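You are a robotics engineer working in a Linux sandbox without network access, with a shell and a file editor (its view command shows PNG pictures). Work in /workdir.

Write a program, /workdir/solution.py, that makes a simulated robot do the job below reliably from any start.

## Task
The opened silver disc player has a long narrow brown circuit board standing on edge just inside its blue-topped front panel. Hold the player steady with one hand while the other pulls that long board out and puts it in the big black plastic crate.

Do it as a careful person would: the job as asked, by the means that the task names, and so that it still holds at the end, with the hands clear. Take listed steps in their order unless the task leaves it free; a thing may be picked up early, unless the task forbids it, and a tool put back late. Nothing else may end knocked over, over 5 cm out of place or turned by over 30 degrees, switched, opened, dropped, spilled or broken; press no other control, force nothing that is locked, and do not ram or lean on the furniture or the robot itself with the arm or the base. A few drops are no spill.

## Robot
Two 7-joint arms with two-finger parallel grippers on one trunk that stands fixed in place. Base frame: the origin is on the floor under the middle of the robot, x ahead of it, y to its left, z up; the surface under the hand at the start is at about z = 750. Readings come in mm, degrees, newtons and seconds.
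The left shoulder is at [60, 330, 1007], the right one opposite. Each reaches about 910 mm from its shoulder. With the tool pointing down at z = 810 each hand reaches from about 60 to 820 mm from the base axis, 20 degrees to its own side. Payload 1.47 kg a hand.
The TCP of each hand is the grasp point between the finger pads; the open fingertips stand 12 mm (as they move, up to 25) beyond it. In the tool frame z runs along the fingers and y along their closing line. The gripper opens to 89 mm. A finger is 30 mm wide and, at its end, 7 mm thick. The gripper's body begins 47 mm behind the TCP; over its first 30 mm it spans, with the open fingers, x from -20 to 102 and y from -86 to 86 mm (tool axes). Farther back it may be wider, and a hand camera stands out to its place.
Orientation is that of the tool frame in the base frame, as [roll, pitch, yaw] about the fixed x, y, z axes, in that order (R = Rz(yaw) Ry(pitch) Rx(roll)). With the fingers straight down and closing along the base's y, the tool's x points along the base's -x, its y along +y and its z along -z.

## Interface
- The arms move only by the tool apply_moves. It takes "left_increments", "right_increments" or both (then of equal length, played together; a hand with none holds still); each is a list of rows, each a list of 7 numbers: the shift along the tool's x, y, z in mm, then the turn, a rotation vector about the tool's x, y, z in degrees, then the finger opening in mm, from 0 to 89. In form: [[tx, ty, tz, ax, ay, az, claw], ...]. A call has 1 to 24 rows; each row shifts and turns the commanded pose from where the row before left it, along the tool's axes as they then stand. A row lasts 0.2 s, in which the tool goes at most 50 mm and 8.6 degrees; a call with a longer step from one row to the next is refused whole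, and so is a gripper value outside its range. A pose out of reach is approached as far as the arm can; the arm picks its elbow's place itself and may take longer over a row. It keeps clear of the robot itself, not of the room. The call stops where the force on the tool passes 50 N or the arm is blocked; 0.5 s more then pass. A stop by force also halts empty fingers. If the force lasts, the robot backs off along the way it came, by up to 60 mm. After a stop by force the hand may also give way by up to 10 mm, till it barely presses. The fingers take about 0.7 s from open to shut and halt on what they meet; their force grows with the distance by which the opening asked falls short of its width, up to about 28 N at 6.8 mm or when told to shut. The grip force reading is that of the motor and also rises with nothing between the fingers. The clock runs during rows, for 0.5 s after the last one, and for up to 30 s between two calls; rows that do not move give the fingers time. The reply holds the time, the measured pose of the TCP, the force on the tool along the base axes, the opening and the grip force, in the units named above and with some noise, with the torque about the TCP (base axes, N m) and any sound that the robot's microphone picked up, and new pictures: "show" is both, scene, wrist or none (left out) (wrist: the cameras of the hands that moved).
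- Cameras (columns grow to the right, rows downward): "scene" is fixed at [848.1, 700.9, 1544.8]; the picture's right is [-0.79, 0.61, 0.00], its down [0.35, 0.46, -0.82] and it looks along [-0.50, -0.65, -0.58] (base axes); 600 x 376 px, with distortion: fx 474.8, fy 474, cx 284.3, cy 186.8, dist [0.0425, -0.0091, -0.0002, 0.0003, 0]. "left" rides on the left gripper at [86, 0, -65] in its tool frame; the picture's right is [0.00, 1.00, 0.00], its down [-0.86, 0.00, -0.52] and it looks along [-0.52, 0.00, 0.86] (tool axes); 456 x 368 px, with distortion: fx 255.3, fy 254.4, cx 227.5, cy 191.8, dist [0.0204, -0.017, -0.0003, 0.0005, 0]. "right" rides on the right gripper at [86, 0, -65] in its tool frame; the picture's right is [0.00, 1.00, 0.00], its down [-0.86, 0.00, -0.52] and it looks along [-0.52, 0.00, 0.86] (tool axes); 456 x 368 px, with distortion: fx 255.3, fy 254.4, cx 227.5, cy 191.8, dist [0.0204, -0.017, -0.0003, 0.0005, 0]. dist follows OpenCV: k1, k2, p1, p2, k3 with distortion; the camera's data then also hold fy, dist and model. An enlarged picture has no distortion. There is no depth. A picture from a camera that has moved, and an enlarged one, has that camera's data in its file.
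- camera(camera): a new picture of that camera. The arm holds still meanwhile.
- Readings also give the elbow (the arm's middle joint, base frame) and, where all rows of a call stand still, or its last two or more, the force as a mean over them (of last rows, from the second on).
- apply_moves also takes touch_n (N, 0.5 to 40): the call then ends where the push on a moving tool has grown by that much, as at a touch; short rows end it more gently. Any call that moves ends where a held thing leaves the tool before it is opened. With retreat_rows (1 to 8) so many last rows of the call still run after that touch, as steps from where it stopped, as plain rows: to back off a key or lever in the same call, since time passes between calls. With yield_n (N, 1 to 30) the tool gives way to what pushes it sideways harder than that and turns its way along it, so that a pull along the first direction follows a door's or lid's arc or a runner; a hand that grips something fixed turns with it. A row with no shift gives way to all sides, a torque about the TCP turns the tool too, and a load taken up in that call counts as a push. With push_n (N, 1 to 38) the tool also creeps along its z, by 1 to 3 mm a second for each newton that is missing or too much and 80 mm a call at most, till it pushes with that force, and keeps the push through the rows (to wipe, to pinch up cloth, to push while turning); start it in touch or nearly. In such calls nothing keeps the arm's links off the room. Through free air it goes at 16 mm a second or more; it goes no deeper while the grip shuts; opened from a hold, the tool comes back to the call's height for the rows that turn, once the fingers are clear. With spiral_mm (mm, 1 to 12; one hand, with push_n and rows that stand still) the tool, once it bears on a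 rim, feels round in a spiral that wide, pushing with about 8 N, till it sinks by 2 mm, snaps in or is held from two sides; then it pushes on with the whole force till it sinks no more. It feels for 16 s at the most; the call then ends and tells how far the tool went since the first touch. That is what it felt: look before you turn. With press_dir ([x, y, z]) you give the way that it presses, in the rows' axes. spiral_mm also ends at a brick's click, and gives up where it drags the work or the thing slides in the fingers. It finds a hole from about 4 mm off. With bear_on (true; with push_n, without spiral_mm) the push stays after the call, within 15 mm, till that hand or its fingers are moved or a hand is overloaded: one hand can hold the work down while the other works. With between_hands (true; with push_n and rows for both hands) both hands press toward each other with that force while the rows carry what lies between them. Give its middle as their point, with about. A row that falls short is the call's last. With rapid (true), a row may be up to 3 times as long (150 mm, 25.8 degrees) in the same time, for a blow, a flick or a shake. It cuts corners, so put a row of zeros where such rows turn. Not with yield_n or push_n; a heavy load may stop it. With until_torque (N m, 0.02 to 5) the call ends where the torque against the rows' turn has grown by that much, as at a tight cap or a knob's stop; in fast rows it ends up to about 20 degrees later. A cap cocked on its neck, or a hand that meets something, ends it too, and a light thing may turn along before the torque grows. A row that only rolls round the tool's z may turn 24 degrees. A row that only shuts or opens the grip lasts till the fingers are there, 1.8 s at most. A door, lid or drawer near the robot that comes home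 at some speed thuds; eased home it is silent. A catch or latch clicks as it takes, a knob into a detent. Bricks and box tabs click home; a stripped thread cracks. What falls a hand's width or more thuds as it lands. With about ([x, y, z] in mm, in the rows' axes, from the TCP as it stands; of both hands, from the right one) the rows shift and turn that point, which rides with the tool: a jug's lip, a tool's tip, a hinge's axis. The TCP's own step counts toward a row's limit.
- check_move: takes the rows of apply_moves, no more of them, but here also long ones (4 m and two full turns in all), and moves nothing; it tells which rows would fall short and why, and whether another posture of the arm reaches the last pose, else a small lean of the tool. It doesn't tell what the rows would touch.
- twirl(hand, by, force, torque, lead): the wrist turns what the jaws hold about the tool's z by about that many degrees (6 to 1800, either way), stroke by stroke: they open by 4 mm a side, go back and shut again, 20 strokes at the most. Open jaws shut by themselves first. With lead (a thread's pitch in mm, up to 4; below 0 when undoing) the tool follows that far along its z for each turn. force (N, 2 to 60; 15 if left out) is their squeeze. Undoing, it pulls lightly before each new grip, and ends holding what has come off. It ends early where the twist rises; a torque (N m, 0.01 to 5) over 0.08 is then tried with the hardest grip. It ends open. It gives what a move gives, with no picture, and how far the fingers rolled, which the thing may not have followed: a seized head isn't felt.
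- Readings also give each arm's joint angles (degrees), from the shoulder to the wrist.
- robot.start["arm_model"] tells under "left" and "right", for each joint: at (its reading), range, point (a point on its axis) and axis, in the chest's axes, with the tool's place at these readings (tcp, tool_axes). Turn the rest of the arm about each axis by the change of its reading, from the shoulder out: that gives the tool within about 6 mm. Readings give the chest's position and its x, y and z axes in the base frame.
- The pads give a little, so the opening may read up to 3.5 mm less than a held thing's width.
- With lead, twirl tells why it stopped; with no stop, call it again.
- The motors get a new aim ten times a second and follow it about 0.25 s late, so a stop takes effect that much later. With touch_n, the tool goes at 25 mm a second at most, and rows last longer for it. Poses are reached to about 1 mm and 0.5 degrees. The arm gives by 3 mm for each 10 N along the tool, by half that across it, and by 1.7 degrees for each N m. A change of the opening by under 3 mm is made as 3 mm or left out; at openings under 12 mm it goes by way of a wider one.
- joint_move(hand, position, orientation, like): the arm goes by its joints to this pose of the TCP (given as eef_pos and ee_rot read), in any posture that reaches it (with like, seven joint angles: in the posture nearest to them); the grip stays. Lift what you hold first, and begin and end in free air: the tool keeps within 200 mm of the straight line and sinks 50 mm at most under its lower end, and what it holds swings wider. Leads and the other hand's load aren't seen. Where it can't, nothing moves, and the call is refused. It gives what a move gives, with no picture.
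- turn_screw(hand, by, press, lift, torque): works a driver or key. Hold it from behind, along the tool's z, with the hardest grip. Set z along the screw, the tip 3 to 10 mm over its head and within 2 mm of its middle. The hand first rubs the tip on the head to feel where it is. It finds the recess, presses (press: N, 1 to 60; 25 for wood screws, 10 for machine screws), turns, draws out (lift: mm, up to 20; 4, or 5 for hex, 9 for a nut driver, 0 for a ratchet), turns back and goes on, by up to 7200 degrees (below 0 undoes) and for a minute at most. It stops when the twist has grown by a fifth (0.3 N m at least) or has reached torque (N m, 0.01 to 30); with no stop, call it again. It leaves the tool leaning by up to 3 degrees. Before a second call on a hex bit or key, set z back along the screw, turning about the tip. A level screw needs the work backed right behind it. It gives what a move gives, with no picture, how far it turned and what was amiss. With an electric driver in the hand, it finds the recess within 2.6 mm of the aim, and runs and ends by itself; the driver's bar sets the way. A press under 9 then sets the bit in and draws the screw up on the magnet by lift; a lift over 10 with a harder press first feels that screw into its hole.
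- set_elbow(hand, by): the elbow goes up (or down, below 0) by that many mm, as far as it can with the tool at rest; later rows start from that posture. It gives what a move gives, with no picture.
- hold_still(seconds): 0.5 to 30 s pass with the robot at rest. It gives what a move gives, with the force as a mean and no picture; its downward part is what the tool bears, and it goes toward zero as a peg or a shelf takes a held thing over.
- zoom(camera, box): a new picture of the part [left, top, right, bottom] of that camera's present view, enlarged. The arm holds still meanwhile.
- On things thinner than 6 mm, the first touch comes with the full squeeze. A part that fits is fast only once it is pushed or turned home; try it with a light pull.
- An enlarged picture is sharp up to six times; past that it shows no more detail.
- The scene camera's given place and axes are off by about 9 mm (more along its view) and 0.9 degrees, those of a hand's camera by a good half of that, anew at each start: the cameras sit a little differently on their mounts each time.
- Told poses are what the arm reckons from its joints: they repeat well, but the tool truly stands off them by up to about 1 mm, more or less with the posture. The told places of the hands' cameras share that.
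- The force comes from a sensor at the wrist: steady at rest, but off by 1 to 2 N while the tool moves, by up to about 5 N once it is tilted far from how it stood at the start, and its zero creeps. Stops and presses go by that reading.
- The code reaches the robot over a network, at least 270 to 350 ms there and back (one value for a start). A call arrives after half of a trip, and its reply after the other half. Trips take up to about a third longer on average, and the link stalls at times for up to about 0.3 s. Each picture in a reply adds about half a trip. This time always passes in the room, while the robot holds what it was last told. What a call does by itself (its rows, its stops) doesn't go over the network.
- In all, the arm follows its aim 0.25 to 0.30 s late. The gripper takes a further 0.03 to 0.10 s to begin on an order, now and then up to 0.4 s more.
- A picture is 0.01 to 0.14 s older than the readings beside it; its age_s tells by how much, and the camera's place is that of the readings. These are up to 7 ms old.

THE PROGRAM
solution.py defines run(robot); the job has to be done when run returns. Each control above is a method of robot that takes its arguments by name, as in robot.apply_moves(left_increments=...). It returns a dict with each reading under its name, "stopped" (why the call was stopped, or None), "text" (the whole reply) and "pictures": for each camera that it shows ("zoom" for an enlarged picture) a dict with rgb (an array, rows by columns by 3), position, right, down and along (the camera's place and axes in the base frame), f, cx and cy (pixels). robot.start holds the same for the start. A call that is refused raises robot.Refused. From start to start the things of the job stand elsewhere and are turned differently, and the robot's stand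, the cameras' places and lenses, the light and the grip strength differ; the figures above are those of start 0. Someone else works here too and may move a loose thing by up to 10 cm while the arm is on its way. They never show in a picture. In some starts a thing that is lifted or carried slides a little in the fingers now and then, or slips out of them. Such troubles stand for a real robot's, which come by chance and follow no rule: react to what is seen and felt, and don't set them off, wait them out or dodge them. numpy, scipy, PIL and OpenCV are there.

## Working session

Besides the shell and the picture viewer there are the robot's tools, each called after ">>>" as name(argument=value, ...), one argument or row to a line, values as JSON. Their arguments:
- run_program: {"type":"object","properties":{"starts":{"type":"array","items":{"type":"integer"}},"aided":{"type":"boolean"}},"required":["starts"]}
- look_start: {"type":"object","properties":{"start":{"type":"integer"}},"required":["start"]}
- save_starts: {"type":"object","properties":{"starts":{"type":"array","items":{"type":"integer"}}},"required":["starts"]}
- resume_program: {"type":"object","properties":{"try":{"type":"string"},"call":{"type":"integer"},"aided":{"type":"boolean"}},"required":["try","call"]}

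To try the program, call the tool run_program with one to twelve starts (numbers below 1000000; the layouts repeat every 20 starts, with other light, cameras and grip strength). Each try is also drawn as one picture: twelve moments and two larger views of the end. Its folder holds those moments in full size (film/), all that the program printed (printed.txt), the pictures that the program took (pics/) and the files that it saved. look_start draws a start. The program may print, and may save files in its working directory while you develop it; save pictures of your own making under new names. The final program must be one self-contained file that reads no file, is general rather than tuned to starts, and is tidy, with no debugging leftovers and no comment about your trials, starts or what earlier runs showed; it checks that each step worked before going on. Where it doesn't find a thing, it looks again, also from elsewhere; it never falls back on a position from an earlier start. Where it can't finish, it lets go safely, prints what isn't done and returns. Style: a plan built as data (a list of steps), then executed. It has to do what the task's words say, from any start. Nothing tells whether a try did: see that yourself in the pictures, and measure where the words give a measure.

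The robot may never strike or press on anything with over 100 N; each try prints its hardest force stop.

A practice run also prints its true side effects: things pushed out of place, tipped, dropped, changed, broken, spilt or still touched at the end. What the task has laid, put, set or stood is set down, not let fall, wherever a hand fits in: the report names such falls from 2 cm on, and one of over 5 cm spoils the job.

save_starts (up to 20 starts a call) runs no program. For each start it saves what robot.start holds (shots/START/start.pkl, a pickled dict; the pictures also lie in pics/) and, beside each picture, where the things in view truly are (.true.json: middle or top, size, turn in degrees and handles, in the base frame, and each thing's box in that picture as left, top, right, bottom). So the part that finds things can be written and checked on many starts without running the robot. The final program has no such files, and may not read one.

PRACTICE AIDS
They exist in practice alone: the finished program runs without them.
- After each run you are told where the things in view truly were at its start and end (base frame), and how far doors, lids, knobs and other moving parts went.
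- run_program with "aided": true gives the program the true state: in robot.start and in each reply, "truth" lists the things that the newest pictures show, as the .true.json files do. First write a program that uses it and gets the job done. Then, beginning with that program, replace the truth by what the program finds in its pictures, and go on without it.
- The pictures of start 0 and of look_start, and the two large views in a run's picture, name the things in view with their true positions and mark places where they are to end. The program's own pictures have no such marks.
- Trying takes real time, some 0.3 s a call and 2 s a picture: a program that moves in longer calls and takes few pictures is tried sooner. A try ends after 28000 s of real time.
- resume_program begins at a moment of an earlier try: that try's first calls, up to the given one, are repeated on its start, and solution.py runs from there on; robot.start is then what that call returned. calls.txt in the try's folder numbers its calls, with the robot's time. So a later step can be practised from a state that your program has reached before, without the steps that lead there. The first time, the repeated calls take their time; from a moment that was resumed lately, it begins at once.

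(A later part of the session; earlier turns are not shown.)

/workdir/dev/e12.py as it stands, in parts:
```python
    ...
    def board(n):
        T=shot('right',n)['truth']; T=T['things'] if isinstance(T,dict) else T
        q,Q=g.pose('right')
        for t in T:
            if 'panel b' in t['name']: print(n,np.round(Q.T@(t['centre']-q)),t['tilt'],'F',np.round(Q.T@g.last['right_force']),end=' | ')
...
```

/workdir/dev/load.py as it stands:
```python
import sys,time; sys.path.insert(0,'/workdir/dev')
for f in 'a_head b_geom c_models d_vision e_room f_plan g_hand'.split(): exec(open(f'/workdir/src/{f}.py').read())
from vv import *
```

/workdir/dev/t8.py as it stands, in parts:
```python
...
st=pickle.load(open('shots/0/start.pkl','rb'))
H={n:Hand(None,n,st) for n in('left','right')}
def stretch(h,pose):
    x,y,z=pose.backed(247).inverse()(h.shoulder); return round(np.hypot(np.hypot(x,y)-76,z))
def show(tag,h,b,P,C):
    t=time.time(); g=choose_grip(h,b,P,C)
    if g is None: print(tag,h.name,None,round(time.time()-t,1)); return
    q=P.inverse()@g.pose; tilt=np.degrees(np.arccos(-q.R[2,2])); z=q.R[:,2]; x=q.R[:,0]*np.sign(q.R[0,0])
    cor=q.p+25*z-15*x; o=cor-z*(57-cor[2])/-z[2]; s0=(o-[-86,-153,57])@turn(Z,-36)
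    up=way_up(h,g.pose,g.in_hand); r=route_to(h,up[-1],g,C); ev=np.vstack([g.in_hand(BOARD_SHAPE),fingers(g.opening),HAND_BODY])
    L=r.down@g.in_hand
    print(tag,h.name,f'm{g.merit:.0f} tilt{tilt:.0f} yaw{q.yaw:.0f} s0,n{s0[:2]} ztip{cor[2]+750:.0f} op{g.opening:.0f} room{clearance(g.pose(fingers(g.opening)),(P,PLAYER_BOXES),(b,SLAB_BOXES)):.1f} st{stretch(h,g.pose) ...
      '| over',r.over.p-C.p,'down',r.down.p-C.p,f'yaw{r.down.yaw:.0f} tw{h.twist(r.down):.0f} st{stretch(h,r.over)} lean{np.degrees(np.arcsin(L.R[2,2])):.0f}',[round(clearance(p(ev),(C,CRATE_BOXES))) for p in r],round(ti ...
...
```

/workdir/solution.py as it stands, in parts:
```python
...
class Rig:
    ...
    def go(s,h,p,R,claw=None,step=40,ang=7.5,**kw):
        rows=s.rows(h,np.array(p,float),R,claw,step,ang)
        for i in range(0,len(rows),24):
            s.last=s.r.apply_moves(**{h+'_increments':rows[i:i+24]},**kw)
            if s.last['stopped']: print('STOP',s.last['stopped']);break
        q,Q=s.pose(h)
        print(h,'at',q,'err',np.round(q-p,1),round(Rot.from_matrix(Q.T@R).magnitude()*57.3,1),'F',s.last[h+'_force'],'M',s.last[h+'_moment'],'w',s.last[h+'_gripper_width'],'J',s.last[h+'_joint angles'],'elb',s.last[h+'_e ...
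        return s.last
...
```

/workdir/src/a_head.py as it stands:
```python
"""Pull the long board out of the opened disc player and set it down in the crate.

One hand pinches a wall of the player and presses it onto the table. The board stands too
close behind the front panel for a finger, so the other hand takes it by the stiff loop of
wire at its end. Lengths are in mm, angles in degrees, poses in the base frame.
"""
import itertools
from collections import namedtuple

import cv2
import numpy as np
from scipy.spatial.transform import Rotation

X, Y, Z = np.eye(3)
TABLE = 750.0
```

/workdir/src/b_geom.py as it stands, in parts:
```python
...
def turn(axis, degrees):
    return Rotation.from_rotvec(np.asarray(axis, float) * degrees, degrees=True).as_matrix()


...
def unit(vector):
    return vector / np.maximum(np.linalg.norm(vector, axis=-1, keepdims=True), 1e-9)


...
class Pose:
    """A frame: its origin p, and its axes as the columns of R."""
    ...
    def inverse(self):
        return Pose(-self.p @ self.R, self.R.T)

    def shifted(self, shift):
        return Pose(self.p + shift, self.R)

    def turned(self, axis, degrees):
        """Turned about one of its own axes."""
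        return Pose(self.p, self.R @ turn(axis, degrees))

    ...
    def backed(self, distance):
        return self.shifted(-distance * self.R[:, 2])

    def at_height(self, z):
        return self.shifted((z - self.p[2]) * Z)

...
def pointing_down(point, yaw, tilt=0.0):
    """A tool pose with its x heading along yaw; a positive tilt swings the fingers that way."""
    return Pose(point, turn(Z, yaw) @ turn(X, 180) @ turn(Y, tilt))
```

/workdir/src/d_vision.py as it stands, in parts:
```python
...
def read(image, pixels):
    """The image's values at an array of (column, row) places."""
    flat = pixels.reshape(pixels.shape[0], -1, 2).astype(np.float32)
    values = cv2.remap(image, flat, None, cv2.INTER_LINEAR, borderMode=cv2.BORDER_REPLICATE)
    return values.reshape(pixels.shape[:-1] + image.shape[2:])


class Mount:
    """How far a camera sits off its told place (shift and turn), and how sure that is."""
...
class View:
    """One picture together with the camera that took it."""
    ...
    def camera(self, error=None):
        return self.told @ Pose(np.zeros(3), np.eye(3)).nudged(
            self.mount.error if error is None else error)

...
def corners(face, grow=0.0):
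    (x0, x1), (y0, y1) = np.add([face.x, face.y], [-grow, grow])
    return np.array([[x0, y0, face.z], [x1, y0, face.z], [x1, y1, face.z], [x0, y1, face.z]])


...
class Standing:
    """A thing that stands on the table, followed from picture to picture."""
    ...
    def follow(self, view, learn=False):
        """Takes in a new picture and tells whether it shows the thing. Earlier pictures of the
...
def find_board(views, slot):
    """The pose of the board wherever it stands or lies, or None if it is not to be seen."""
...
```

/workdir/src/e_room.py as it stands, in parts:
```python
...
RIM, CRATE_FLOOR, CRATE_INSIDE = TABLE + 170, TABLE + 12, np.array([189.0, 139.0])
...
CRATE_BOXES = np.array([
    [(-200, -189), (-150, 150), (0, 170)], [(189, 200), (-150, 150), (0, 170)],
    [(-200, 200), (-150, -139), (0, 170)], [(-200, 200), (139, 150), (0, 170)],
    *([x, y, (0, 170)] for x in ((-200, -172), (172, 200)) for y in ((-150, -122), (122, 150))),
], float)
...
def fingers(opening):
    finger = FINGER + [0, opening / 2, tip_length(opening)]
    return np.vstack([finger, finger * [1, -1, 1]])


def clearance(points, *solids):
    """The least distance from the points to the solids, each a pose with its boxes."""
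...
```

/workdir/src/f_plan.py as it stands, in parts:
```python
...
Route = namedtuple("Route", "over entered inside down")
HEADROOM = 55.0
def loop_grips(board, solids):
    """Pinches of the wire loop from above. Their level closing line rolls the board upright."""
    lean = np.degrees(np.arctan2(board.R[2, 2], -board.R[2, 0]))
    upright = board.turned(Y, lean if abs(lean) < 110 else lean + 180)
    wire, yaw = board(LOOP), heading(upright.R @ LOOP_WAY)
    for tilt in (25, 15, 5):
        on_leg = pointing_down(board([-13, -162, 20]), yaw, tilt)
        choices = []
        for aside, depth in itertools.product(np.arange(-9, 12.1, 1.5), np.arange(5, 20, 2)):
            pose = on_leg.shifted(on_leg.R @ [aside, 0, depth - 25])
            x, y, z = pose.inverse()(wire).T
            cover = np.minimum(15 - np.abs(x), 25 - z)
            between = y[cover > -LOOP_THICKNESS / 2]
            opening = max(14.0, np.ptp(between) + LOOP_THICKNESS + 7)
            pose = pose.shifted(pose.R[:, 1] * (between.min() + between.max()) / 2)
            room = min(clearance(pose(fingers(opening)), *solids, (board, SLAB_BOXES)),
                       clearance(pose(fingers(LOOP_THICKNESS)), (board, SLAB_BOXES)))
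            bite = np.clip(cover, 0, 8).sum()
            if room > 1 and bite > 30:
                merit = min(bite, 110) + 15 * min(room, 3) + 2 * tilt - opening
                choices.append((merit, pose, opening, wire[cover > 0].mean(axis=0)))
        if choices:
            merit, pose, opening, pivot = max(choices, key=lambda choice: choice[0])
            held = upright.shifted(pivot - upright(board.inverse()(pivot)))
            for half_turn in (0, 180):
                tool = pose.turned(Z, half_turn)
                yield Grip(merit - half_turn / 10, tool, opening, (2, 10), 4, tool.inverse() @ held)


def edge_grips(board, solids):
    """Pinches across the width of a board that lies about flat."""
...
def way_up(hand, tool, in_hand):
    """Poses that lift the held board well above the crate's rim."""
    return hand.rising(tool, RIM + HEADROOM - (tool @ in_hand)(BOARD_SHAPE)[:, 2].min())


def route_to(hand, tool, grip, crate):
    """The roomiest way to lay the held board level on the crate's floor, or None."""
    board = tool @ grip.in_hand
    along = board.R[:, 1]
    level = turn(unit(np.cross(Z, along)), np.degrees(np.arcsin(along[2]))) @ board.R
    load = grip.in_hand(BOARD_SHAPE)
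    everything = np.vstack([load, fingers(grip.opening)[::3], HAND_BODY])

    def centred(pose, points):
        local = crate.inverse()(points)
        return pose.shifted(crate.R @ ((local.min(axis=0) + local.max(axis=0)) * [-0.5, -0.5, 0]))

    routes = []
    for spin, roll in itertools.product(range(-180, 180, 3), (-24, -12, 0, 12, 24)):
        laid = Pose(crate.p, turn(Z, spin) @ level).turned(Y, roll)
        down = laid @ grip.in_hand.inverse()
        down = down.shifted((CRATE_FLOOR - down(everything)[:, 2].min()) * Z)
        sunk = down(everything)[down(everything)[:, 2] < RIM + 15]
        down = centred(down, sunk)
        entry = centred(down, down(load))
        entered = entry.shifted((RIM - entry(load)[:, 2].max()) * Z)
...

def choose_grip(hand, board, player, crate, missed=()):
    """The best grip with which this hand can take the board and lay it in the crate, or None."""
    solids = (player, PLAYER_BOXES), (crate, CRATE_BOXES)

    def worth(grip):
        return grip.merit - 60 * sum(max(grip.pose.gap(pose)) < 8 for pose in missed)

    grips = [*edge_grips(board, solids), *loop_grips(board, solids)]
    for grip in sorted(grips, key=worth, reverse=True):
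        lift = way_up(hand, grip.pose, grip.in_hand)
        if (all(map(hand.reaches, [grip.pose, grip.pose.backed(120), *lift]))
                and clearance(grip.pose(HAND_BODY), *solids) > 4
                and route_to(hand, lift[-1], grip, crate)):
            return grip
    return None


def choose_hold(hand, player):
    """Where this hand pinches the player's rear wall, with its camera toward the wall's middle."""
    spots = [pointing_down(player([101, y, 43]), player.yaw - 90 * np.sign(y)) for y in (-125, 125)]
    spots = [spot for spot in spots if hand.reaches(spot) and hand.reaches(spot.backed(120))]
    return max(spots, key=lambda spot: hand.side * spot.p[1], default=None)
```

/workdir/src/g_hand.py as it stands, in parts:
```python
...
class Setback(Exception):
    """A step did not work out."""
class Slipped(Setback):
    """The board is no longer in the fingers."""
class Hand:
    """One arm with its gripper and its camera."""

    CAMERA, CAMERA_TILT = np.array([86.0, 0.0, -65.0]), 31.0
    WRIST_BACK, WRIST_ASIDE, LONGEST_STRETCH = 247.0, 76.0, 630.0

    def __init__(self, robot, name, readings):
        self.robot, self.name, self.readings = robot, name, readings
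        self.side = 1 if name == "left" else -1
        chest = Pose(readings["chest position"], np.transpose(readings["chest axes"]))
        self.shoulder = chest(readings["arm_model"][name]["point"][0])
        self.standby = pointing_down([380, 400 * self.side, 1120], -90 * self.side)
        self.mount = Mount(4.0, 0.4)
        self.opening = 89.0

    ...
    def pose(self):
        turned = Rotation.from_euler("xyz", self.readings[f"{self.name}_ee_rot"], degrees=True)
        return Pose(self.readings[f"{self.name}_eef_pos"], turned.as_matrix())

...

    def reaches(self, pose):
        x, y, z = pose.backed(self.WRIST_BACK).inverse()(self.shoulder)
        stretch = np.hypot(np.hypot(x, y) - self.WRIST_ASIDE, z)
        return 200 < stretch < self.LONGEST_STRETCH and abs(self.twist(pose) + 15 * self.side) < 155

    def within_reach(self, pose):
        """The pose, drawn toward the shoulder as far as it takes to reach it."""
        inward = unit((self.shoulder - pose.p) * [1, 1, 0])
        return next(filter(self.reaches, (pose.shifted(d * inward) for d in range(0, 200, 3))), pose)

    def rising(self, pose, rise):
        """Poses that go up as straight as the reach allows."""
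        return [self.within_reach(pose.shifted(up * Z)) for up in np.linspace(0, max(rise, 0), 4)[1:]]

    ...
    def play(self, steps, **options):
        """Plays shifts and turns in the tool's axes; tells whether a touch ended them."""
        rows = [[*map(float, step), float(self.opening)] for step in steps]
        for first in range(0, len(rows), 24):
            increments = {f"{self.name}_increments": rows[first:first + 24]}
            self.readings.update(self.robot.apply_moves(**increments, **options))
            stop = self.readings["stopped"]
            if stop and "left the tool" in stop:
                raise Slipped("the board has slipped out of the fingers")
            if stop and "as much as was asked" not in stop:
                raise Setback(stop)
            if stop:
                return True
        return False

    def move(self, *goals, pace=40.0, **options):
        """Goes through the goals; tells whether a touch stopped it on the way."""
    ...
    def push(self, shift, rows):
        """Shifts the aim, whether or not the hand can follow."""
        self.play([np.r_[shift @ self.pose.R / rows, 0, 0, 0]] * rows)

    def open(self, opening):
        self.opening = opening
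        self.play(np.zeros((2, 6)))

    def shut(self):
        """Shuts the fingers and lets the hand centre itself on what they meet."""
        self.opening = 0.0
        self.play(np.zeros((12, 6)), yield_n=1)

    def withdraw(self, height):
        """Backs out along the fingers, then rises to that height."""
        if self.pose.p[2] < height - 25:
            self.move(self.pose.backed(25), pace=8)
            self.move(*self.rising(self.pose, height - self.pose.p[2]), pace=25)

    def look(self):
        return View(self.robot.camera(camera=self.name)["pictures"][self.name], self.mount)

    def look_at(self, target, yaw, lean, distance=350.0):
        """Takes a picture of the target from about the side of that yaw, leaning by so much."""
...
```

```bash
cd /workdir && cat > dev/t9.py <<'E'
exec(open('dev/t8.py').read().split("if __name__")[0])
import re
P=Pose([384,238,750],turn(Z,124)); h=H['right']
for f in ('runs/013_start15/log.txt','runs/009_start14/log.txt'):
  for l in open(f):
    m=re.match(r'right at \[(.*?)\] err \[(.*?)\].* J \[(.*?)\] elb \[(.*?)\]',l)
    if m: print(m[1],'|',m[2],'|',m[3],'|',m[4])
  print()
g=[g for g in loop_grips(P@SLOT,[(P,PLAYER_BOXES)])]
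for k in g: print(k.pose.p,round(k.merit),round(k.pose.yaw),[stretch(h,k.pose.shifted(z*Z)) for z in(0,30,75,150,220)],stretch(h,k.pose.backed(120)))
print(st['arm_model']['right']['point'])
E
python dev/t9.py
```

```text
 460.1 -223.2 1099.8 |  0.1 -0.2 -0.2 | 35.4, -12.9, -17.8, 108.0, -3.9, 84.3, -161.6 | 56.1, -352.9, 1303.9
 467.6  149.9 1050.3 | -0.1  0.2  0.3 | 51.4, 35.5, -3.2, 53.7, 1.7, 90.9, -131.0 | 195.1, -165.0, 1215.1
557.5 221.6 927.3 | 0.7 0.1 0.5 | 50.0, 45.4, -10.5, 65.1, 30.5, 54.3, -56.8 | 224.8, -149.2, 1176.0
559.8 261.9 842.  | 0.2 0.3 1.3 | 50.4, 59.4, -8.4, 54.2, 29.6, 50.3, -54.7 | 243.1, -120.0, 1111.2
560.4 276.8 808.  | -0.2  0.5 -1.  | 50.5, 65.6, -7.6, 48.8, 29.4, 48.5, -53.5 | 249.0, -112.1, 1081.0
561.7 276.5 822.8 |  1.4 -0.2  1.8 | 50.4, 64.7, -7.7, 48.1, 28.9, 50.0, -53.1 | 247.8, -113.0, 1085.0
558.7 278.3 836.6 | -0.2 -0.5 -2.4 | 50.4, 64.1, -7.9, 46.6, 28.3, 52.5, -51.6 | 248.1, -114.2, 1088.1
558.4 279.6 884.9 |  0.  -0.   0.9 | 50.0, 62.1, -8.0, 42.7, 26.7, 58.1, -49.6 | 248.0, -118.2, 1098.1
 550.   206.3 1017.3 | -0.6 -0.  -1.7 | 43.3, 37.2, -5.5, 66.4, 37.3, 60.8, -57.8 | 221.9, -184.1, 1209.0
 535.5 -114.1 1019.5 |  0.5 -1.1  0.5 | 22.7, 5.0, -12.5, 108.6, 39.2, 68.9, -88.4 | 134.8, -310.9, 1294.1
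 534.6 -112.2  933.9 | -0.4  0.8 -0.1 | 27.3, 10.3, -16.3, 115.6, 45.1, 59.9, -97.3 | 157.0, -296.0, 1285.8
 498.7 -127.1  909.3 |  0.7 -0.1  0.3 | 26.9, 6.0, -16.0, 124.9, 46.2, 56.5, -101.5 | 139.1, -305.8, 1292.9
 497.9 -127.5  817.1 | -0.1 -0.5 28.1 | 25.5, 16.6, -13.0, 127.0, 56.1, 48.2, -113.6 | 185.1, -283.1, 1272.8
 500.2 -151.2  850.3 | -0.2 -0.8  0.5 | 23.7, 11.9, -15.0, 127.5, 51.7, 52.1, -111.2 | 166.1, -298.1, 1283.0
 501.4 -151.3  999.9 |  1.  -0.9  0.1 | 22.8, -1.5, -15.6, 118.6, 38.0, 67.5, -92.6 | 104.9, -326.0, 1301.0

 439.4 -182.6 1150.8 | -0.6  0.4  0.8 | 31.9, 17.4, -22.4, 64.9, 14.2, 128.9, -165.5 | 183.7, -276.0, 1272.0
 460.  -223.4 1100.1 |  0.  -0.4  0.1 | 36.8, -12.8, -19.0, 107.7, -4.0, 84.6, -161.3 | 56.9, -353.9, 1304.0
 468.9  149.3 1049.1 |  1.2 -0.4 -0.9 | 52.5, 35.5, -5.5, 54.1, 3.2, 90.6, -131.8 | 192.9, -164.1, 1214.8
472.7 177.9 939.3 | -0.4  0.4 -0.7 | 53.2, 39.9, -3.7, 64.8, 2.5, 75.4, -130.2 | 200.1, -148.9, 1197.9
558.8 221.4 929.8 |  0.4 -0.1 -0.  | 49.0, 46.8, -10.0, 61.8, 30.4, 57.4, -59.5 | 230.3, -148.0, 1170.0
558.3 255.5 856.6 | -0.7  0.2 -0.7 | 51.1, 57.7, -11.1, 54.9, 33.2, 53.3, -59.1 | 241.0, -122.0, 1119.9
560.2 261.6 844.9 |  1.1 -0.1  1.2 | 51.2, 60.1, -10.9, 52.6, 32.8, 52.5, -58.7 | 243.0, -118.0, 1108.0
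559.  276.2 812.4 | -0.4 -0.3  0.4 | 50.8, 66.6, -9.8, 46.0, 32.5, 52.1, -57.4 | 250.1, -111.0, 1075.9
560.3 276.8 826.4 |  0.9  0.3 -0.6 | 50.8, 66.4, -10.2, 44.1, 31.6, 54.2, -56.1 | 250.1, -111.8, 1076.9
559.9 276.8 891.4 |  0.5  0.3 -0.6 | 49.7, 64.2, -10.2, 37.6, 29.5, 62.6, -52.4 | 252.0, -118.0, 1087.9
 556.8  245.  1026.6 | -2.6 -1.5 -0.4 | 45.5, 61.2, -8.7, 20.9, 25.7, 80.7, -46.9 | 262.9, -135.0, 1102.8
 558.2  217.8 1027.7 |  23.2 330.8   0.7 | 40.0, 73.6, -18.9, -3.4, 38.4, 91.9, -43.8 | 297.2, -153.0, 1042.0
 558.5  215.3 1029.2 |  23.5 328.3   2.2 | 39.7, 73.7, -18.9, -4.0, 38.4, 92.2, -43.8 | 298.1, -154.1, 1042.0
 558.7  214.3 1029.3 |  23.7 327.3  92.3 | 39.8, 73.3, -18.8, -3.3, 38.4, 92.4, -43.9 | 298.0, -154.1, 1044.0
 559.4  213.1 1028.6 |  61.4 340.1 116.6 | 39.6, 73.4, -18.8, -3.5, 38.4, 92.5, -44.0 | 298.0, -155.0, 1043.2
 559.5  212.  1027.3 |  61.5 339.  235.3 | 39.4, 73.9, -18.7, -4.2, 38.4, 92.7, -43.9 | 298.8, -156.1, 1041.0
 560.5  209.9 1030.6 |  -1.1  21.3 -29.4 | 38.9, 73.8, -18.1, -4.3, 38.9, 92.9, -44.0 | 300.0, -156.9, 1040.9
 560.7  200.5 1111.5 |  -0.9  11.9 -98.5 | 41.8, 53.5, -14.8, 22.2, 37.6, 87.6, -47.1 | 266.9, -163.0, 1140.0
 440.  -183.2 1099.8 |  0.  -0.2 -0.2 | 30.1, 13.7, -17.5, 78.3, 11.5, 118.8, -165.4 | 169.9, -284.8, 1280.2

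[559.4 277.5 810.5] 146 88 [634, 635, 639, 653, 672] 608
[559.4 277.5 810.5] 128 -92 [634, 635, 639, 653, 672] 608
[559.4 278.  807.1] 142 88 [663, 665, 670, 685, 706] 654
[559.4 278.  807.1] 124 -92 [663, 665, 670, 685, 706] 654
[559.4 278.9 804.4] 132 88 [696, 698, 704, 720, 741] 704
[559.4 278.9 804.4] 114 -92 [696, 698, 704, 720, 741] 704
[[60.0, -330.0, 0.0], [60.0, -330.0, 0.0], [23.9, -362.6, 288.9], [59.4, -324.9, 297.6], [264.5, -104.8, 478.7], [264.5, -104.8, 478.7], [316.5, -49.3, 381.7]]
```

```bash
cd /workdir && sed -i 's/247.0, 76.0, 630.0/247.0, 76.0, 640.0/' src/g_hand.py && cat > dev/t9.py <<'E'
exec(open('dev/t8.py').read().split("if __name__")[0])
src=open('src/f_plan.py').read().replace('(25, 15, 5)','(35,30,25)'); exec(src)
P=Pose([384,238,750],turn(Z,124)); h=H['right']; C=Pose([400,-182.5,750],np.eye(3))
for g in loop_grips(P@SLOT,[(P,PLAYER_BOXES)]):
    x,y,z=g.in_hand(LOOP).T; cov=np.minimum(15-abs(x),25-z)
    print('tilt',round(np.degrees(np.arccos(-g.pose.R[2,2]))),round(g.pose.yaw),'bite',round(np.clip(cov,0,8).sum()),'n',(cov>0).sum(),'max',cov.max().round(1),'room',round(clearance(g.pose(fingers(14)),(P,PLAYER_BOXES),(P@SLOT,SLAB_BOXES)),1),stretch(h,g.pose))
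    ev=np.vstack([g.in_hand(BOARD_SHAPE),fingers(14)[::3],HAND_BODY]); o=''
    for roll in(12,0,-12,-24,-36):
        best=[]
        for spin in range(-45,45,3):
            d=Pose(C.p,turn(Z,spin)@(P@SLOT).R).turned(Y,roll)@g.in_hand.inverse(); d=d.shifted((762-d(ev)[:,2].min())*Z)
            s=d(ev); s=s[s[:,2]<935]; d=d.shifted(((s.min(0)+s.max(0))/2-C.p)*[-1,-1,0])
            best.append(max((round(clearance(d(ev)+[dx,dy,0],(C,CRATE_BOXES))),spin,dx,dy,round(clearance(d(ev),(C,CRATE_BOXES)))) for dx in(-4,0,4,8) for dy in(-4,0,4,8)))
        o+=f' {roll}:{max(best)}'
    print('   ',o)
E
python dev/t9.py
```

```text
tilt 35 88 bite 59 n 17 max 5.8 room 1.6 612
     12:(12, -12, 0, 8, 7) 0:(15, -6, 4, 8, 6) -12:(18, -3, 0, 8, 11) -24:(12, 3, -4, 0, 9) -36:(3, 9, 4, 0, 2)
tilt 35 -92 bite 59 n 17 max 5.8 room 1.6 612
     12:(20, -3, 4, 4, 15) 0:(23, -3, 0, 8, 18) -12:(18, 3, 8, 0, 14) -24:(13, 0, 0, 0, 13) -36:(4, 6, -4, 0, 0)
tilt 30 88 bite 82 n 19 max 6.6 room 1.3 623
     12:(12, -12, 0, 8, 4) 0:(14, -9, 0, 8, 9) -12:(14, 0, 8, 0, 7) -24:(13, 0, 0, 0, 13) -36:(4, 9, 4, 4, 0)
tilt 30 -92 bite 82 n 19 max 6.6 room 1.3 623
     12:(19, -6, 0, 8, 12) 0:(23, -3, 0, 8, 17) -12:(19, 0, 0, 8, 14) -24:(13, 0, 0, 4, 13) -36:(4, 6, 4, 4, 3)
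tilt 25 88 bite 66 n 14 max 6.6 room 2.9 634
     12:(9, -12, 0, 8, 1) 0:(14, -9, 0, 8, 6) -12:(14, -6, 0, 8, 8) -24:(12, 0, 0, 8, 6) -36:(3, 3, 4, 8, 2)
tilt 25 -92 bite 66 n 14 max 6.6 room 2.9 634
     12:(17, -3, 8, 0, 11) 0:(21, -3, 0, 8, 14) -12:(20, 0, 0, 8, 15) -24:(14, 3, 0, 8, 10) -36:(5, 3, 0, 8, 2)
```

```bash
cd /workdir && python - <<'E'
s=open('/workdir/src/f_plan.py').read()
s=s.replace("(25, 15, 5)","(30, 25, 15, 5)").replace("+ 2 * tilt - opening","- 2 * abs(tilt - 25) - opening")
a=s.index('    routes = []'); b=s.index('def choose_grip')
s=s[:a]+'''    def room(points):
        return clearance(points, (crate, CRATE_BOXES))

    routes = []
    for spin, roll in itertools.product(range(-180, 180, 3), (-24, -12, 0, 12, 24)):
        laid = Pose(crate.p, turn(Z, spin) @ level).turned(Y, roll)
        down = laid @ grip.in_hand.inverse()
        down = down.shifted((CRATE_FLOOR - down(everything)[:, 2].min()) * Z)
        sunk = everything[down(everything)[:, 2] < RIM + 15]
        down = centred(down, sunk)
        if not hand.reaches(down) or room(down(sunk)) < 0:
            continue
        shifts = [[0, 0, 0]] + [7 * turn(Z, way) @ X for way in range(0, 360, 45)]
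        down = max((down.shifted(shift) for shift in shifts), key=lambda pose: room(pose(sunk)))
        entry = centred(down, down(load))
        entered = entry.shifted((RIM - entry(load)[:, 2].max()) * Z)
        over = entry.shifted((RIM + HEADROOM - entry(load)[:, 2].min()) * Z)
        route = Route(over, entered, down.at_height(entered.p[2] - 25), down)
        least = min(room(pose(everything)) for pose in route[1:])
        if least > 6 and all(map(hand.reaches, route)):
            twist = abs(hand.twist(down) - hand.twist(tool))
            routes.append((min(least, 60) - 0.04 * twist + 10 * laid.R[2, 2], route))
    return max(routes, key=lambda scored: scored[0])[1] if routes else None


'''+s[b:]
open('/workdir/src/f_plan.py','w').write(s)
s=open('/workdir/src/e_room.py').read()
s=s.replace("((-200, -172), (172, 200)) for y in ((-150, -122), (122, 150))","((-200, -175), (175, 200)) for y in ((-150, -125), (125, 150))")
open('/workdir/src/e_room.py','w').write(s)
E
cat > src/h_job.py <<'E'


# ---------------------------------------------------------------- the steps

class Job:
    """What is known and decided so far."""

    def __init__(self, robot):
        self.robot = robot
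        readings = dict(robot.start)
        self.hands = [Hand(robot, name, readings) for name in ("left", "right")]
        self.player, self.crate = Standing(PLAYER), Standing(CRATE)
        self.worker = self.holder = None
        self.holding = False
        self.board_views = []      # of the loose board; none while it stands in its slot
        self.board = None
        self.grip = self.route = None
        self.carrying = False
        self.missed = []

    @property
    def slot(self):
        return self.player.pose @ SLOT


def find_things(job):
    pictures = job.robot.start["pictures"]
    views = [View(pictures["scene"], Mount(6.0, 0.6))]
    views += [View(pictures[hand.name], hand.mount) for hand in job.hands]
    for thing, view in itertools.product((job.player, job.crate), views):
        thing.follow(view)
    for hand in job.hands:
        hand.move(hand.standby)
    for thing in (job.crate, job.player):
        places = [np.array([x, y, TABLE]) for x in (400, 600) for y in (200, -200, 500, -500)]
        for place in places if thing.pose is None else [thing.pose.p, *places]:
            hand = job.hands[0 if place[1] > 0 else 1]
            found = thing.follow(hand.look_at(place, -60 * hand.side, 5, 450))
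            hand.move(hand.standby)
            if found:
                break
        else:
            raise Setback(f"the {thing.model.name} is not to be seen")


def share_work(job):
    """The hand on the crate's side takes the board if it can reach it."""
    toward_crate = job.crate.pose.p[1] - job.player.pose.p[1]
    for worker, holder in itertools.permutations(
            sorted(job.hands, key=lambda hand: -hand.side * toward_crate)):
        if (choose_hold(holder, job.player.pose)
                and choose_grip(worker, job.slot, job.player.pose, job.crate.pose)):
            job.worker, job.holder = worker, holder
            return
    raise Setback("the hands cannot reach both the player and its board")


def hold_player(job):
    hand, player = job.holder, job.player
    let_go_of_player(job)
    if not player.follow(hand.look_at(player.pose.p, hand.pose.yaw, 10)):
        raise Setback("the player is not where it stood")
    spot = choose_hold(hand, player.pose)
    if spot is None:
        raise Setback("the player's rear wall is out of reach")
    hand.opening = 20.0
    hand.move(spot.backed(130))
    before = player.pose
    if player.follow(hand.look()) and max(player.pose.gap(before)) > 6:
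        raise Setback("the player has been moved")
    hand.move(spot.backed(50), pace=25)
    if hand.move(spot, touch_n=4):
        raise Setback("a finger met something beside the rear wall")
    unloaded = hand.force
    hand.shut()
    hand.push(-3 * Z, 2)
    job.holding = 0.5 < hand.width < 6 and (hand.force - unloaded)[2] > 2
    if not job.holding:
        raise Setback("the fingers have no hold on the rear wall")


def measure_player(job):
    hand, player = job.worker, job.player
    views = [hand.look_at(job.slot.p, yaw, 15, 300)
             for yaw in (player.pose.yaw, player.pose.yaw - 110)]
    if not any([player.follow(view) for view in views]):
        raise Setback("the player is not to be seen")
    job.board = job.slot


def grip_board(job):
    hand = job.worker

    def chosen():
        grip = choose_grip(hand, job.board, job.player.pose, job.crate.pose, job.missed)
        if grip is None:
            raise Setback("there is no way to grip the board where it lies")
        return grip

    hand.opening = 89.0
    ahead = chosen().pose.backed(120)
    hand.move(hand.within_reach(ahead.at_height(RIM + 70)), ahead)
    view = hand.look()
    job.player.follow(view, learn=not job.board_views)
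    job.board = fit([*job.board_views, view], BOARD, job.board)[0] if job.board_views else job.slot
    grip = job.grip = chosen()
    job.missed.append(grip.pose)
    hand.opening = grip.opening
    hand.move(grip.pose.backed(120), grip.pose.backed(45))
    if hand.move(grip.pose, touch_n=4):
        if hand.pose.gap(grip.pose)[0] > grip.slack:
            raise Setback("a finger met something on the way to the board")
        hand.move(hand.pose.backed(1))
    unloaded = hand.force
    hand.shut()
    if not grip.widths[0] < hand.width < grip.widths[1]:
        raise Setback("the fingers did not get the board")
    job.missed.pop()
    job.carrying, job.unloaded = True, unloaded


def pull_board(job):
    """Pulls straight up until the clips let go, then lifts the board clear of the player."""
    hand = job.worker
    start = hand.pose
    for _ in range(10):
        hand.push(6 * Z, 4)
        check_grip(job)
        if job.holding and job.holder.width < 0.5:
            raise Setback("the player has slipped out of the holding hand")
        pull = (job.unloaded - hand.force)[2]
        if pull < 3 and hand.pose.p[2] > start.p[2] + 10:
            break
        if pull > 40:
            raise Setback("the board does not come out")
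    else:
        raise Setback("the board does not come free")
    off_panel = start.shifted(4 * job.board.R[:, 2])
    hand.move(off_panel.shifted(35 * Z), hand.within_reach(off_panel.shifted(75 * Z)), pace=8)
    check_grip(job)


def clear_way(job):
    """Once the board is free, the holding arm leaves if it lies across the way to the crate."""
    if job.holder.side * (job.crate.pose.p[1] - job.player.pose.p[1]) > 0:
        let_go_of_player(job)


def carry_board(job):
    hand, crate = job.worker, job.crate
    hand.move(*way_up(hand, hand.pose, job.grip.in_hand), pace=20)
    for _ in range(3):
        planned_for = crate.pose
        job.route = route_to(hand, hand.pose, job.grip, planned_for)
        if job.route is None:
            raise Setback("there is no way to lay the board in the crate")
        hand.move(job.route.over, pace=25)
        check_grip(job)
        if not crate.follow(hand.look()):
            crate.follow(View(job.robot.camera(camera="scene")["pictures"]["scene"], Mount(6, 0.6)))
        moved = crate.pose @ planned_for.inverse()
        if max(crate.pose.gap(planned_for)) < 15:
            job.route = Route(*(moved @ pose for pose in job.route))
            return
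    raise Setback("the crate does not stay in its place")


def set_board_down(job):
    hand, route = job.worker, job.route
    hand.move(route.over.shifted(-20 * Z), pace=20)
    blocked = hand.move(route.entered, route.inside, touch_n=4)
    floor = route.down.p[2]
    for force in (2.5, 6):
        if not blocked:
            touched = hand.move(route.down.shifted(-40 * Z), touch_n=force)
            if hand.pose.p[2] < floor + 12:
                break
    if blocked or not touched or hand.pose.p[2] > floor + 40:
        raise Setback("the board did not come to rest on the crate's floor")
    let_go_of_board(job)


def check_board(job):
    """Finds the board wherever it has come to lie; it has to be wholly in the crate."""
    hand = job.worker
    if job.carrying:
        put_down_here(job)
    let_go_of_board(job)
    between = (job.slot.p + job.crate.pose.p) / 2
    for place in (job.board.p, job.crate.pose.p, job.slot.p, between):
        yaw = job.player.pose.yaw
        views = [hand.look_at(place * [1, 1, 0] + (TABLE + 15) * Z, yaw + aside, lean)
                 for aside, lean in ((0, 3), (0, 28), (-80, 22))]
        found = find_board(views, job.slot)
        if found:
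            break
    else:
        raise Setback("the board is not to be seen")
    job.board = found
    in_slot = np.all(np.less(found.gap(job.slot), (6, 12)))
    job.board_views = [] if in_slot else views
    job.crate.follow(views[0])
    local = job.crate.pose.inverse()(found(corners(BOARD.faces[0])))
    if np.any(np.abs(local[:, :2]) > CRATE_INSIDE + 10) or local[:, 2].max() > RIM - TABLE:
        raise Setback("the board is not in the crate")


def move_clear(job):
    job.worker.move(job.worker.standby) if job.worker.side < 0 else None
    let_go_of_player(job)
    job.worker.move(job.worker.standby)


def check_grip(job):
    if job.worker.width < job.grip.widths[0]:
        raise Slipped("the board has slipped out of the fingers")


def put_down_here(job):
    """Lowers what the fingers still hold until it touches something."""
    hand = job.worker
    if hand.width > job.grip.widths[0]:
        hand.move(hand.pose.at_height(TABLE + 10), touch_n=4)


def let_go_of_board(job):
    hand = job.worker
    if job.carrying:
        job.board, job.carrying = hand.pose @ job.grip.in_hand, False
    if hand.opening == 0:
        hand.open(max(job.grip.opening, 24.0) if job.grip.slack > 4 or hand.pose.p[2] > 0 else 14)
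    hand.withdraw(RIM + 70)


def let_go_of_player(job):
    hand = job.holder
    job.holding = False
    if hand.opening == 0:
        hand.open(20.0)
    hand.withdraw(RIM + 70)
    hand.move(hand.standby)


# ---------------------------------------------------------------- the plan

# after_setback names the step to go on with when this one does not work out.
Step = namedtuple("Step", "name action after_setback")
FIND, HOLD, MEASURE = "find the player and the crate", "hold the player", "measure the player"
GRIP, CARRY, CHECK = "grip the board", "carry the board", "see that the board lies in the crate"
CLEAR = "let go and move clear"
PLAN = [
    Step(FIND, find_things, FIND),
    Step("share the work between the hands", share_work, FIND),
    Step(HOLD, hold_player, HOLD),
    Step(MEASURE, measure_player, MEASURE),
    Step(GRIP, grip_board, CHECK),
    Step("pull the board out", pull_board, CHECK),
    Step("clear the way to the crate", clear_way, CARRY),
    Step(CARRY, carry_board, CARRY),
    Step("set the board down in the crate", set_board_down, CARRY),
    Step(CHECK, check_board, GRIP),
    Step(CLEAR, move_clear, CLEAR),
]
MOST_SETBACKS = 14


def give_up(job):
    for release in (put_down_here, let_go_of_board, let_go_of_player):
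        try:
            release(job)
        except (Setback, job.robot.Refused) as trouble:
            print(f"While letting go: {trouble}.")


def run(robot):
    job = Job(robot)
    names = [step.name for step in PLAN]
    index = setbacks = 0
    while index < len(PLAN):
        step = PLAN[index]
        try:
            step.action(job)
            index += 1
        except (Setback, robot.Refused) as trouble:
            print(f"Could not {step.name}: {trouble}.")
            index = names.index(CHECK if isinstance(trouble, Slipped) else step.after_setback)
            setbacks += 1
            if setbacks > MOST_SETBACKS:
                give_up(job)
                print("Not done:", "; ".join(names[index:]))
                return
    print("Done: the board lies in the crate.")
E
python dev/t8.py
```

```text
(434, 288) left None 0.9
   hold (array([481.2, 441.6, 793. ]), -161, 361)
(434, 288) right None 0.4
   hold (array([273.9, 301.8, 793. ]), -37, 592)
(384, 188) left None 0.9
   hold (array([431.2, 341.6, 793. ]), -148, 297)
(384, 188) right m96 tilt25 yaw-36 s0,n[10.3  0.4] ztip781 op14 room2.9 st599 tw46 in [0, 0, 3] | over [-129.   -92.   282.5] down [ 328.7 -248.    69.5] yaw-95 tw-91 st311 lean-0 [71, 18, 87, 81] 1.8
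   hold (array([223.9, 201.8, 793. ]), -39, 482)
(384, 238) left None 0.9
   hold (array([431.2, 391.6, 793. ]), -155, 302)
(384, 238) right m96 tilt25 yaw-36 s0,n[10.3  0.4] ztip781 op14 room2.9 st634 tw43 in [0, 15, 36] | over [-129.   -92.   282.5] down [ 330.7 -193.    69.5] yaw-95 tw-100 st331 lean-0 [71, 18, 69, 69] 1.8
   hold (array([223.9, 251.8, 793. ]), -40, 530)
46 right m32 tilt25 yaw-36 s0,n[7.3 3.4] ztip780 op19 room1.2 st630 tw43 in [0, 9, 33] | over [-128.7  -91.5  283.9] down [ 331.1 -192.7   70.9] yaw-95 tw-100 st332 lean-0 [71, 19, 69, 69] 1.8
64 right m82 tilt25 yaw-34 s0,n[14.2  1.2] ztip781 op25 room3.6 st638 tw44 in [3, 18, 39] | over [-141.3  -70.7  275.6] down [ 314.8 -170.5   62.6] yaw-103 tw-106 st342 lean-12 [67, 21, 56, 55] 1.9
top right m324 tilt0 yaw-80 s0,n[-107.7  135.3] ztip797 op52 room6.0 st542 tw-9 in [0, 0, 0] | over [ -6.8  -1.7 246.9] down [ 400.4 -187.6   44.2] yaw-31 tw-21 st289 lean66 [68, 38, 57, 57] 2.4
table right m304 tilt0 yaw-80 s0,n[-214.8  130.6] ztip741 op52 room7.0 st457 tw-2 in [0, 0, 0] | over [-52.7 -34.7 240.6] down [ 291.  -211.6   32.6] yaw29 tw35 st328 lean90 [68, 39, 44, 44] 3.5
```

```bash
cd /workdir && python - <<'E'
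s=open('src/f_plan.py').read()
s=s.replace('''    def centred(pose, points):
        local = crate.inverse()(points)
''','''    def centred(pose, points):
        local = crate.inverse()(pose(points))
''').replace("centred(down, down(load))","centred(down, load)")
s=s.replace('''    return max(routes, key=lambda scored: scored[0])[1] if routes else None
''','''    if not routes:
        return None
    return Route(*(crate.inverse() @ pose for pose in max(routes, key=lambda scored: scored[0])[1]))
''').replace('"""The roomiest way to lay the held board level on the crate\'s floor, or None."""','"""The roomiest way to lay the held board level in the crate, in the crate\'s frame, or None."""')
a=s.index('def choose_grip'); b=s.index('def choose_hold')
s=s[:a]+'''def choose_grip(hand, board, player, crate, missed=()):
    """The best grip by which this hand can bring the board to the crate, and its route there."""
    solids = (player, PLAYER_BOXES), (crate, CRATE_BOXES)

    def worth(grip):
        return grip.merit - 60 * sum(max(grip.pose.gap(pose)) < 8 for pose in missed)

    for grip in sorted([*edge_grips(board, solids), *loop_grips(board, solids)], key=worth)[::-1]:
        lift = way_up(hand, grip.pose, grip.in_hand)
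        if (all(map(hand.reaches, [grip.pose, grip.pose.backed(120), *lift]))
                and clearance(grip.pose(HAND_BODY), *solids) > 4):
            route = route_to(hand, lift[-1], grip, crate)
            if route:
                return grip, route
    return None


'''+s[b:]
open('src/f_plan.py','w').write(s)
s=open('src/g_hand.py').read()
s=s.replace("pointing_down([380, 400 * self.side, 1120], -90 * self.side)","pointing_down([350, 520 * self.side, 1120], -45 * self.side)")
open('src/g_hand.py','w').write(s)
s=open('src/h_job.py').read()
def sub(a,b,new):
    global s
    i=s.index(a); j=s.index(b,i) if b else len(s); s=s[:i]+new+s[j:]
sub('def grip_board','def pull_board','''def plan_grip(job):
    chosen = choose_grip(job.worker, job.board, job.player.pose, job.crate.pose, job.missed)
    if chosen is None:
        raise Setback("there is no way to grip the board where it lies")
    job.grip, job.route = chosen
    return job.grip


def grip_board(job):
    hand = job.worker
    ahead = plan_grip(job).pose.backed(120)
    hand.opening = 89.0
    hand.move(hand.within_reach(ahead.at_height(RIM + 70)), ahead)
    view = hand.look()
    job.player.follow(view, learn=not job.board_views)
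    job.board = fit([*job.board_views, view], BOARD, job.board)[0] if job.board_views else job.slot
    grip = plan_grip(job)
    job.missed.append(grip.pose)
    hand.opening = grip.opening
    hand.move(grip.pose.backed(120), grip.pose.backed(45))
    if hand.move(grip.pose, touch_n=4):
        if hand.pose.gap(grip.pose)[0] > grip.slack:
            raise Setback("a finger met something on the way to the board")
        hand.move(hand.pose.backed(1))
    job.unloaded = hand.force
    hand.shut()
    if not grip.widths[0] < hand.width < grip.widths[1]:
        raise Setback("the fingers did not get the board")
    job.missed.pop()
    job.carrying = True


''')
sub('def carry_board','def check_board','''def carry_board(job):
    hand, crate = job.worker, job.crate
    hand.move(*way_up(hand, hand.pose, job.grip.in_hand), pace=20)
    if not all(hand.reaches(crate.pose @ pose) for pose in job.route):
        job.route = route_to(hand, hand.pose, job.grip, crate.pose) or job.route
    aimed_at = crate.pose
    hand.move(aimed_at @ job.route.over, pace=25)
    check_grip(job)
    if not (crate.follow(hand.look()) or crate.follow(scene_view(job.robot))):
        raise Setback("the crate is not to be seen")
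    if max(crate.pose.gap(aimed_at)) > 15:
        raise Setback("the crate has been moved")


def set_board_down(job):
    hand = job.worker
    over, entered, inside, down = (job.crate.pose @ pose for pose in job.route)
    hand.move(over.shifted(-15 * Z), pace=20)
    if hand.move(entered, inside, touch_n=4):
        raise Setback("something is in the way at the crate's rim")
    touched = hand.move(down.shifted(-40 * Z), touch_n=2.5)
    if hand.pose.p[2] > down.p[2] + 12:
        touched = hand.move(down.shifted(-40 * Z), touch_n=6)
    if not touched or hand.pose.p[2] > down.p[2] + 40:
        raise Setback("the board did not come to rest on the crate's floor")
    let_go_of_board(job, wider=10)


''')
s=s.replace('''    if job.carrying:
        put_down_here(job)
    let_go_of_board(job)
    between''','''    put_down_here(job)
    between''')
sub('def move_clear','def check_grip','''def move_clear(job):
    let_go_of_player(job)
    job.worker.move(job.worker.standby)


''')
sub('def put_down_here','def let_go_of_player','''def put_down_here(job):
    """Lowers what the fingers still hold until it touches something, and lets go."""
    hand = job.worker
    if job.carrying and hand.width > job.grip.widths[0]:
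        hand.move(hand.pose.at_height(TABLE + 10), touch_n=4)
    let_go_of_board(job)


def let_go_of_board(job, wider=0):
    hand = job.worker
    if job.carrying:
        job.board, job.carrying = hand.pose @ job.grip.in_hand, False
    if hand.opening == 0:
        hand.open(job.grip.opening + wider)
    hand.withdraw(RIM + 70)


''')
sub('MOST_SETBACKS = 14',None,'''MOST_SETBACKS = 5


def give_up(job):
    for let_go in (put_down_here, let_go_of_player) if job.worker else ():
        try:
            let_go(job)
        except (Setback, job.robot.Refused) as trouble:
            print(f"While letting go: {trouble}.")


def run(robot):
    job = Job(robot)
    names = [step.name for step in PLAN]
    setbacks = Counter()
    index = 0
    while index < len(PLAN):
        step = PLAN[index]
        try:
            step.action(job)
            index += 1
        except (Setback, robot.Refused) as trouble:
            print(f"Could not {step.name}: {trouble}.")
            index = names.index(CHECK if isinstance(trouble, Slipped) else step.after_setback)
            setbacks[step.name] += 1
            if setbacks[step.name] > MOST_SETBACKS:
                give_up(job)
                print("Not done:", "; ".join(names[min(index, names.index(step.name)):]))
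                return
    print("Done: the board lies in the crate.")
''')
s=s.replace('''    pictures = job.robot.start["pictures"]
    views = [View(pictures["scene"], Mount(6.0, 0.6))]
    views += [View(pictures[hand.name], hand.mount) for hand in job.hands]
''','''    views = [scene_view(job.robot)] + [hand.look() for hand in job.hands]
''').replace('def find_things','''def scene_view(robot):
    return View(robot.camera(camera="scene")["pictures"]["scene"], Mount(6.0, 0.6))


def find_things''').replace("self.grip = self.route = None","self.grip = self.route = self.unloaded = None")
open('src/h_job.py','w').write(s)
s=open('src/a_head.py').read().replace("import namedtuple","import Counter, namedtuple"); open('src/a_head.py','w').write(s)
s=open('dev/t8.py').read()
s=s.replace("    q=P.inverse()@g.pose;","    g,r=g; r=Route(*(C@p for p in r)); q=P.inverse()@g.pose;").replace(" r=route_to(h,up[-1],g,C);","")
open('dev/t8.py','w').write(s)
E
cat > dev/trace.py <<'E'


# ---- development trace
import pickle as _pk, time as _tm
_log = open('log.txt', 'w'); np.set_printoptions(precision=1, suppress=True, linewidth=200)
def _p(*a): print(*a, file=_log, flush=True)
_play = Hand.play
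def _tplay(s, steps, **o):
    try: return _play(s, steps, **o)
    finally:
        r = s.readings
        _p('   %5.1f'%r['time'], s.name[0], len(steps), o or '', s.pose.p, np.array(r[s.name+'_ee_rot']), 'F', s.force, 'w', s.width, 'J47', r[s.name+'_joint angles'][3], r[s.name+'_joint angles'][6], (r['stopped'] or '')[:75], [l for l in r['text'].split('\n') if 'heard' in l] or '')
Hand.play = _tplay
_follow = Standing.follow
def _tfollow(s, v, learn=False):
    ok = _follow(s, v, learn)
    _p('   see', s.model.name, ok, None if s.pose is None else (s.pose.p, round(s.pose.yaw, 1)), len(s.views), v.mount.error if learn else '')
    return ok
Standing.follow = _tfollow
_fb = find_board; _n = [0]
def find_board(views, slot):
    b = _fb(views, slot); _n[0] += 1
    _pk.dump(dict(views=[(v.rgb.astype('u1'), v.told.p, v.told.R, v.focal, v.centre, v.dist) for v in views], err=views[0].mount.error, w=views[0].mount.weight, slot=(slot.p, slot.R), found=b and (b.p, b.R)), open(f'fb{_n[0]}.pkl', 'wb'))
    if b:
        q = SLOT @ slot.inverse() @ b
        _p('   board', b.p, 'in player', q.p, 'x', q.R[:, 0].round(2).tolist(), 'y', q.R[:, 1].round(2).tolist(), fit(views, BOARD, b if b.R[2,2]>0 else b.turned(Y,180))[1])
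    return b
def _wrap(st):
    def act(job):
        _p(st.name); t = _tm.process_time()
        try: st.action(job)
        except Exception as e: _p('  !!', repr(e)); raise
        finally:
            if st.name == GRIP and job.grip: _p('   grip', job.grip.merit, job.grip.pose.p, job.grip.opening)
    return Step(st.name, act, st.after_setback)
PLAN = [_wrap(st) for st in PLAN]
E
cat > mk.sh <<'E'
#!/bin/bash
cd /workdir; cat src/[a-h]_*.py > solution.py; for f in "$@"; do cat dev/$f.py >> solution.py; done; python -m pyflakes solution.py 2>/dev/null | head; python -c "import ast;ast.parse(open('solution.py').read())"
E
chmod +x mk.sh; ./mk.sh trace; python dev/t8.py
```

```text
(434, 288) left m96 tilt25 yaw-36 s0,n[10.3  0.4] ztip781 op14 room2.9 st481 tw99 in [0, 0, 0] | over [-138.6  -77.8  282.5] down [-109.6  -47.8   69.5] yaw-101 tw-47 st497 lean-0 [70, 18, 14, 14] 1.1
   hold (array([481.2, 441.6, 793. ]), -161, 361)
(434, 288) right None 0.4
   hold (array([273.9, 301.8, 793. ]), -37, 592)
(384, 188) left m96 tilt25 yaw-36 s0,n[10.3  0.4] ztip781 op14 room2.9 st464 tw111 in [0, 0, 0] | over [-138.6  -77.8  282.5] down [-109.6  -47.8   69.5] yaw-101 tw-37 st557 lean-0 [70, 18, 14, 14] 1.0
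   hold (array([431.2, 341.6, 793. ]), -148, 297)
(384, 188) right m96 tilt25 yaw-36 s0,n[10.3  0.4] ztip781 op14 room2.9 st599 tw46 in [0, 0, 3] | over [138.6  77.8 282.5] down [109.6  47.8  69.5] yaw79 tw73 st455 lean-0 [70, 18, 14, 14] 1.0
   hold (array([223.9, 201.8, 793. ]), -39, 482)
(384, 238) left m96 tilt25 yaw-36 s0,n[10.3  0.4] ztip781 op14 room2.9 st446 tw106 in [0, 0, 0] | over [-138.6  -77.8  282.5] down [-109.6  -47.8   69.5] yaw-101 tw-40 st515 lean-0 [70, 18, 14, 14] 1.1
   hold (array([431.2, 391.6, 793. ]), -155, 302)
(384, 238) right m96 tilt25 yaw-36 s0,n[10.3  0.4] ztip781 op14 room2.9 st634 tw43 in [0, 15, 36] | over [138.6  77.8 282.5] down [109.6  47.8  69.5] yaw79 tw67 st463 lean-0 [70, 18, 14, 14] 1.0
   hold (array([223.9, 251.8, 793. ]), -40, 530)
46 right m32 tilt25 yaw-36 s0,n[7.3 3.4] ztip780 op19 room1.2 st630 tw43 in [0, 9, 33] | over [138.2  77.3 283.9] down [109.4  47.6  70.9] yaw79 tw67 st464 lean-0 [70, 19, 14, 14] 1.1
64 right m82 tilt25 yaw-34 s0,n[14.2  1.2] ztip781 op25 room3.6 st638 tw44 in [3, 18, 39] | over [139.4  72.1 276.4] down [111.   36.1  63.4] yaw77 tw67 st458 lean-0 [69, 12, 13, 13] 1.2
top right m324 tilt0 yaw-80 s0,n[-107.7  135.3] ztip797 op52 room6.0 st542 tw-9 in [0, 0, 0] | over [ -0.2  -5.6 240.6] down [-0.2 -5.6 32.6] yaw29 tw6 st372 lean90 [68, 39, 39, 39] 2.1
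table right m304 tilt0 yaw-80 s0,n[-214.8  130.6] ztip741 op52 room7.0 st457 tw-2 in [0, 0, 0] | over [-52.7 -34.7 240.6] down [-52.7 -34.   32.6] yaw29 tw7 st328 lean90 [68, 39, 38, 38] 2.0
```

```bash
cd /workdir && python - <<'E'
s=open('src/g_hand.py').read()
s=s.replace("247.0, 76.0, 640.0","247.0, 76.0, 642.0")
a=s.index('    def reaches'); b=s.index('    def rising')
s=s[:a]+'''    def reaches(self, pose, spare=0.0):
        x, y, z = pose.backed(self.WRIST_BACK).inverse()(self.shoulder)
        stretch = np.hypot(np.hypot(x, y) - self.WRIST_ASIDE, z)
        return (200 < stretch < self.LONGEST_STRETCH - spare
                and abs(self.twist(pose) + 15 * self.side) < 155)

    def within_reach(self, pose):
        """The pose, drawn toward the shoulder until the arm reaches it with ease."""
        inward = unit((self.shoulder - pose.p) * [1, 1, 0])
        drawn = (pose.shifted(distance * inward) for distance in range(0, 200, 3))
        return next((nearer for nearer in drawn if self.reaches(nearer, spare=12)), pose)

'''+s[b:]
open('src/g_hand.py','w').write(s)
E
./mk.sh trace
```

```text
(no output)
```

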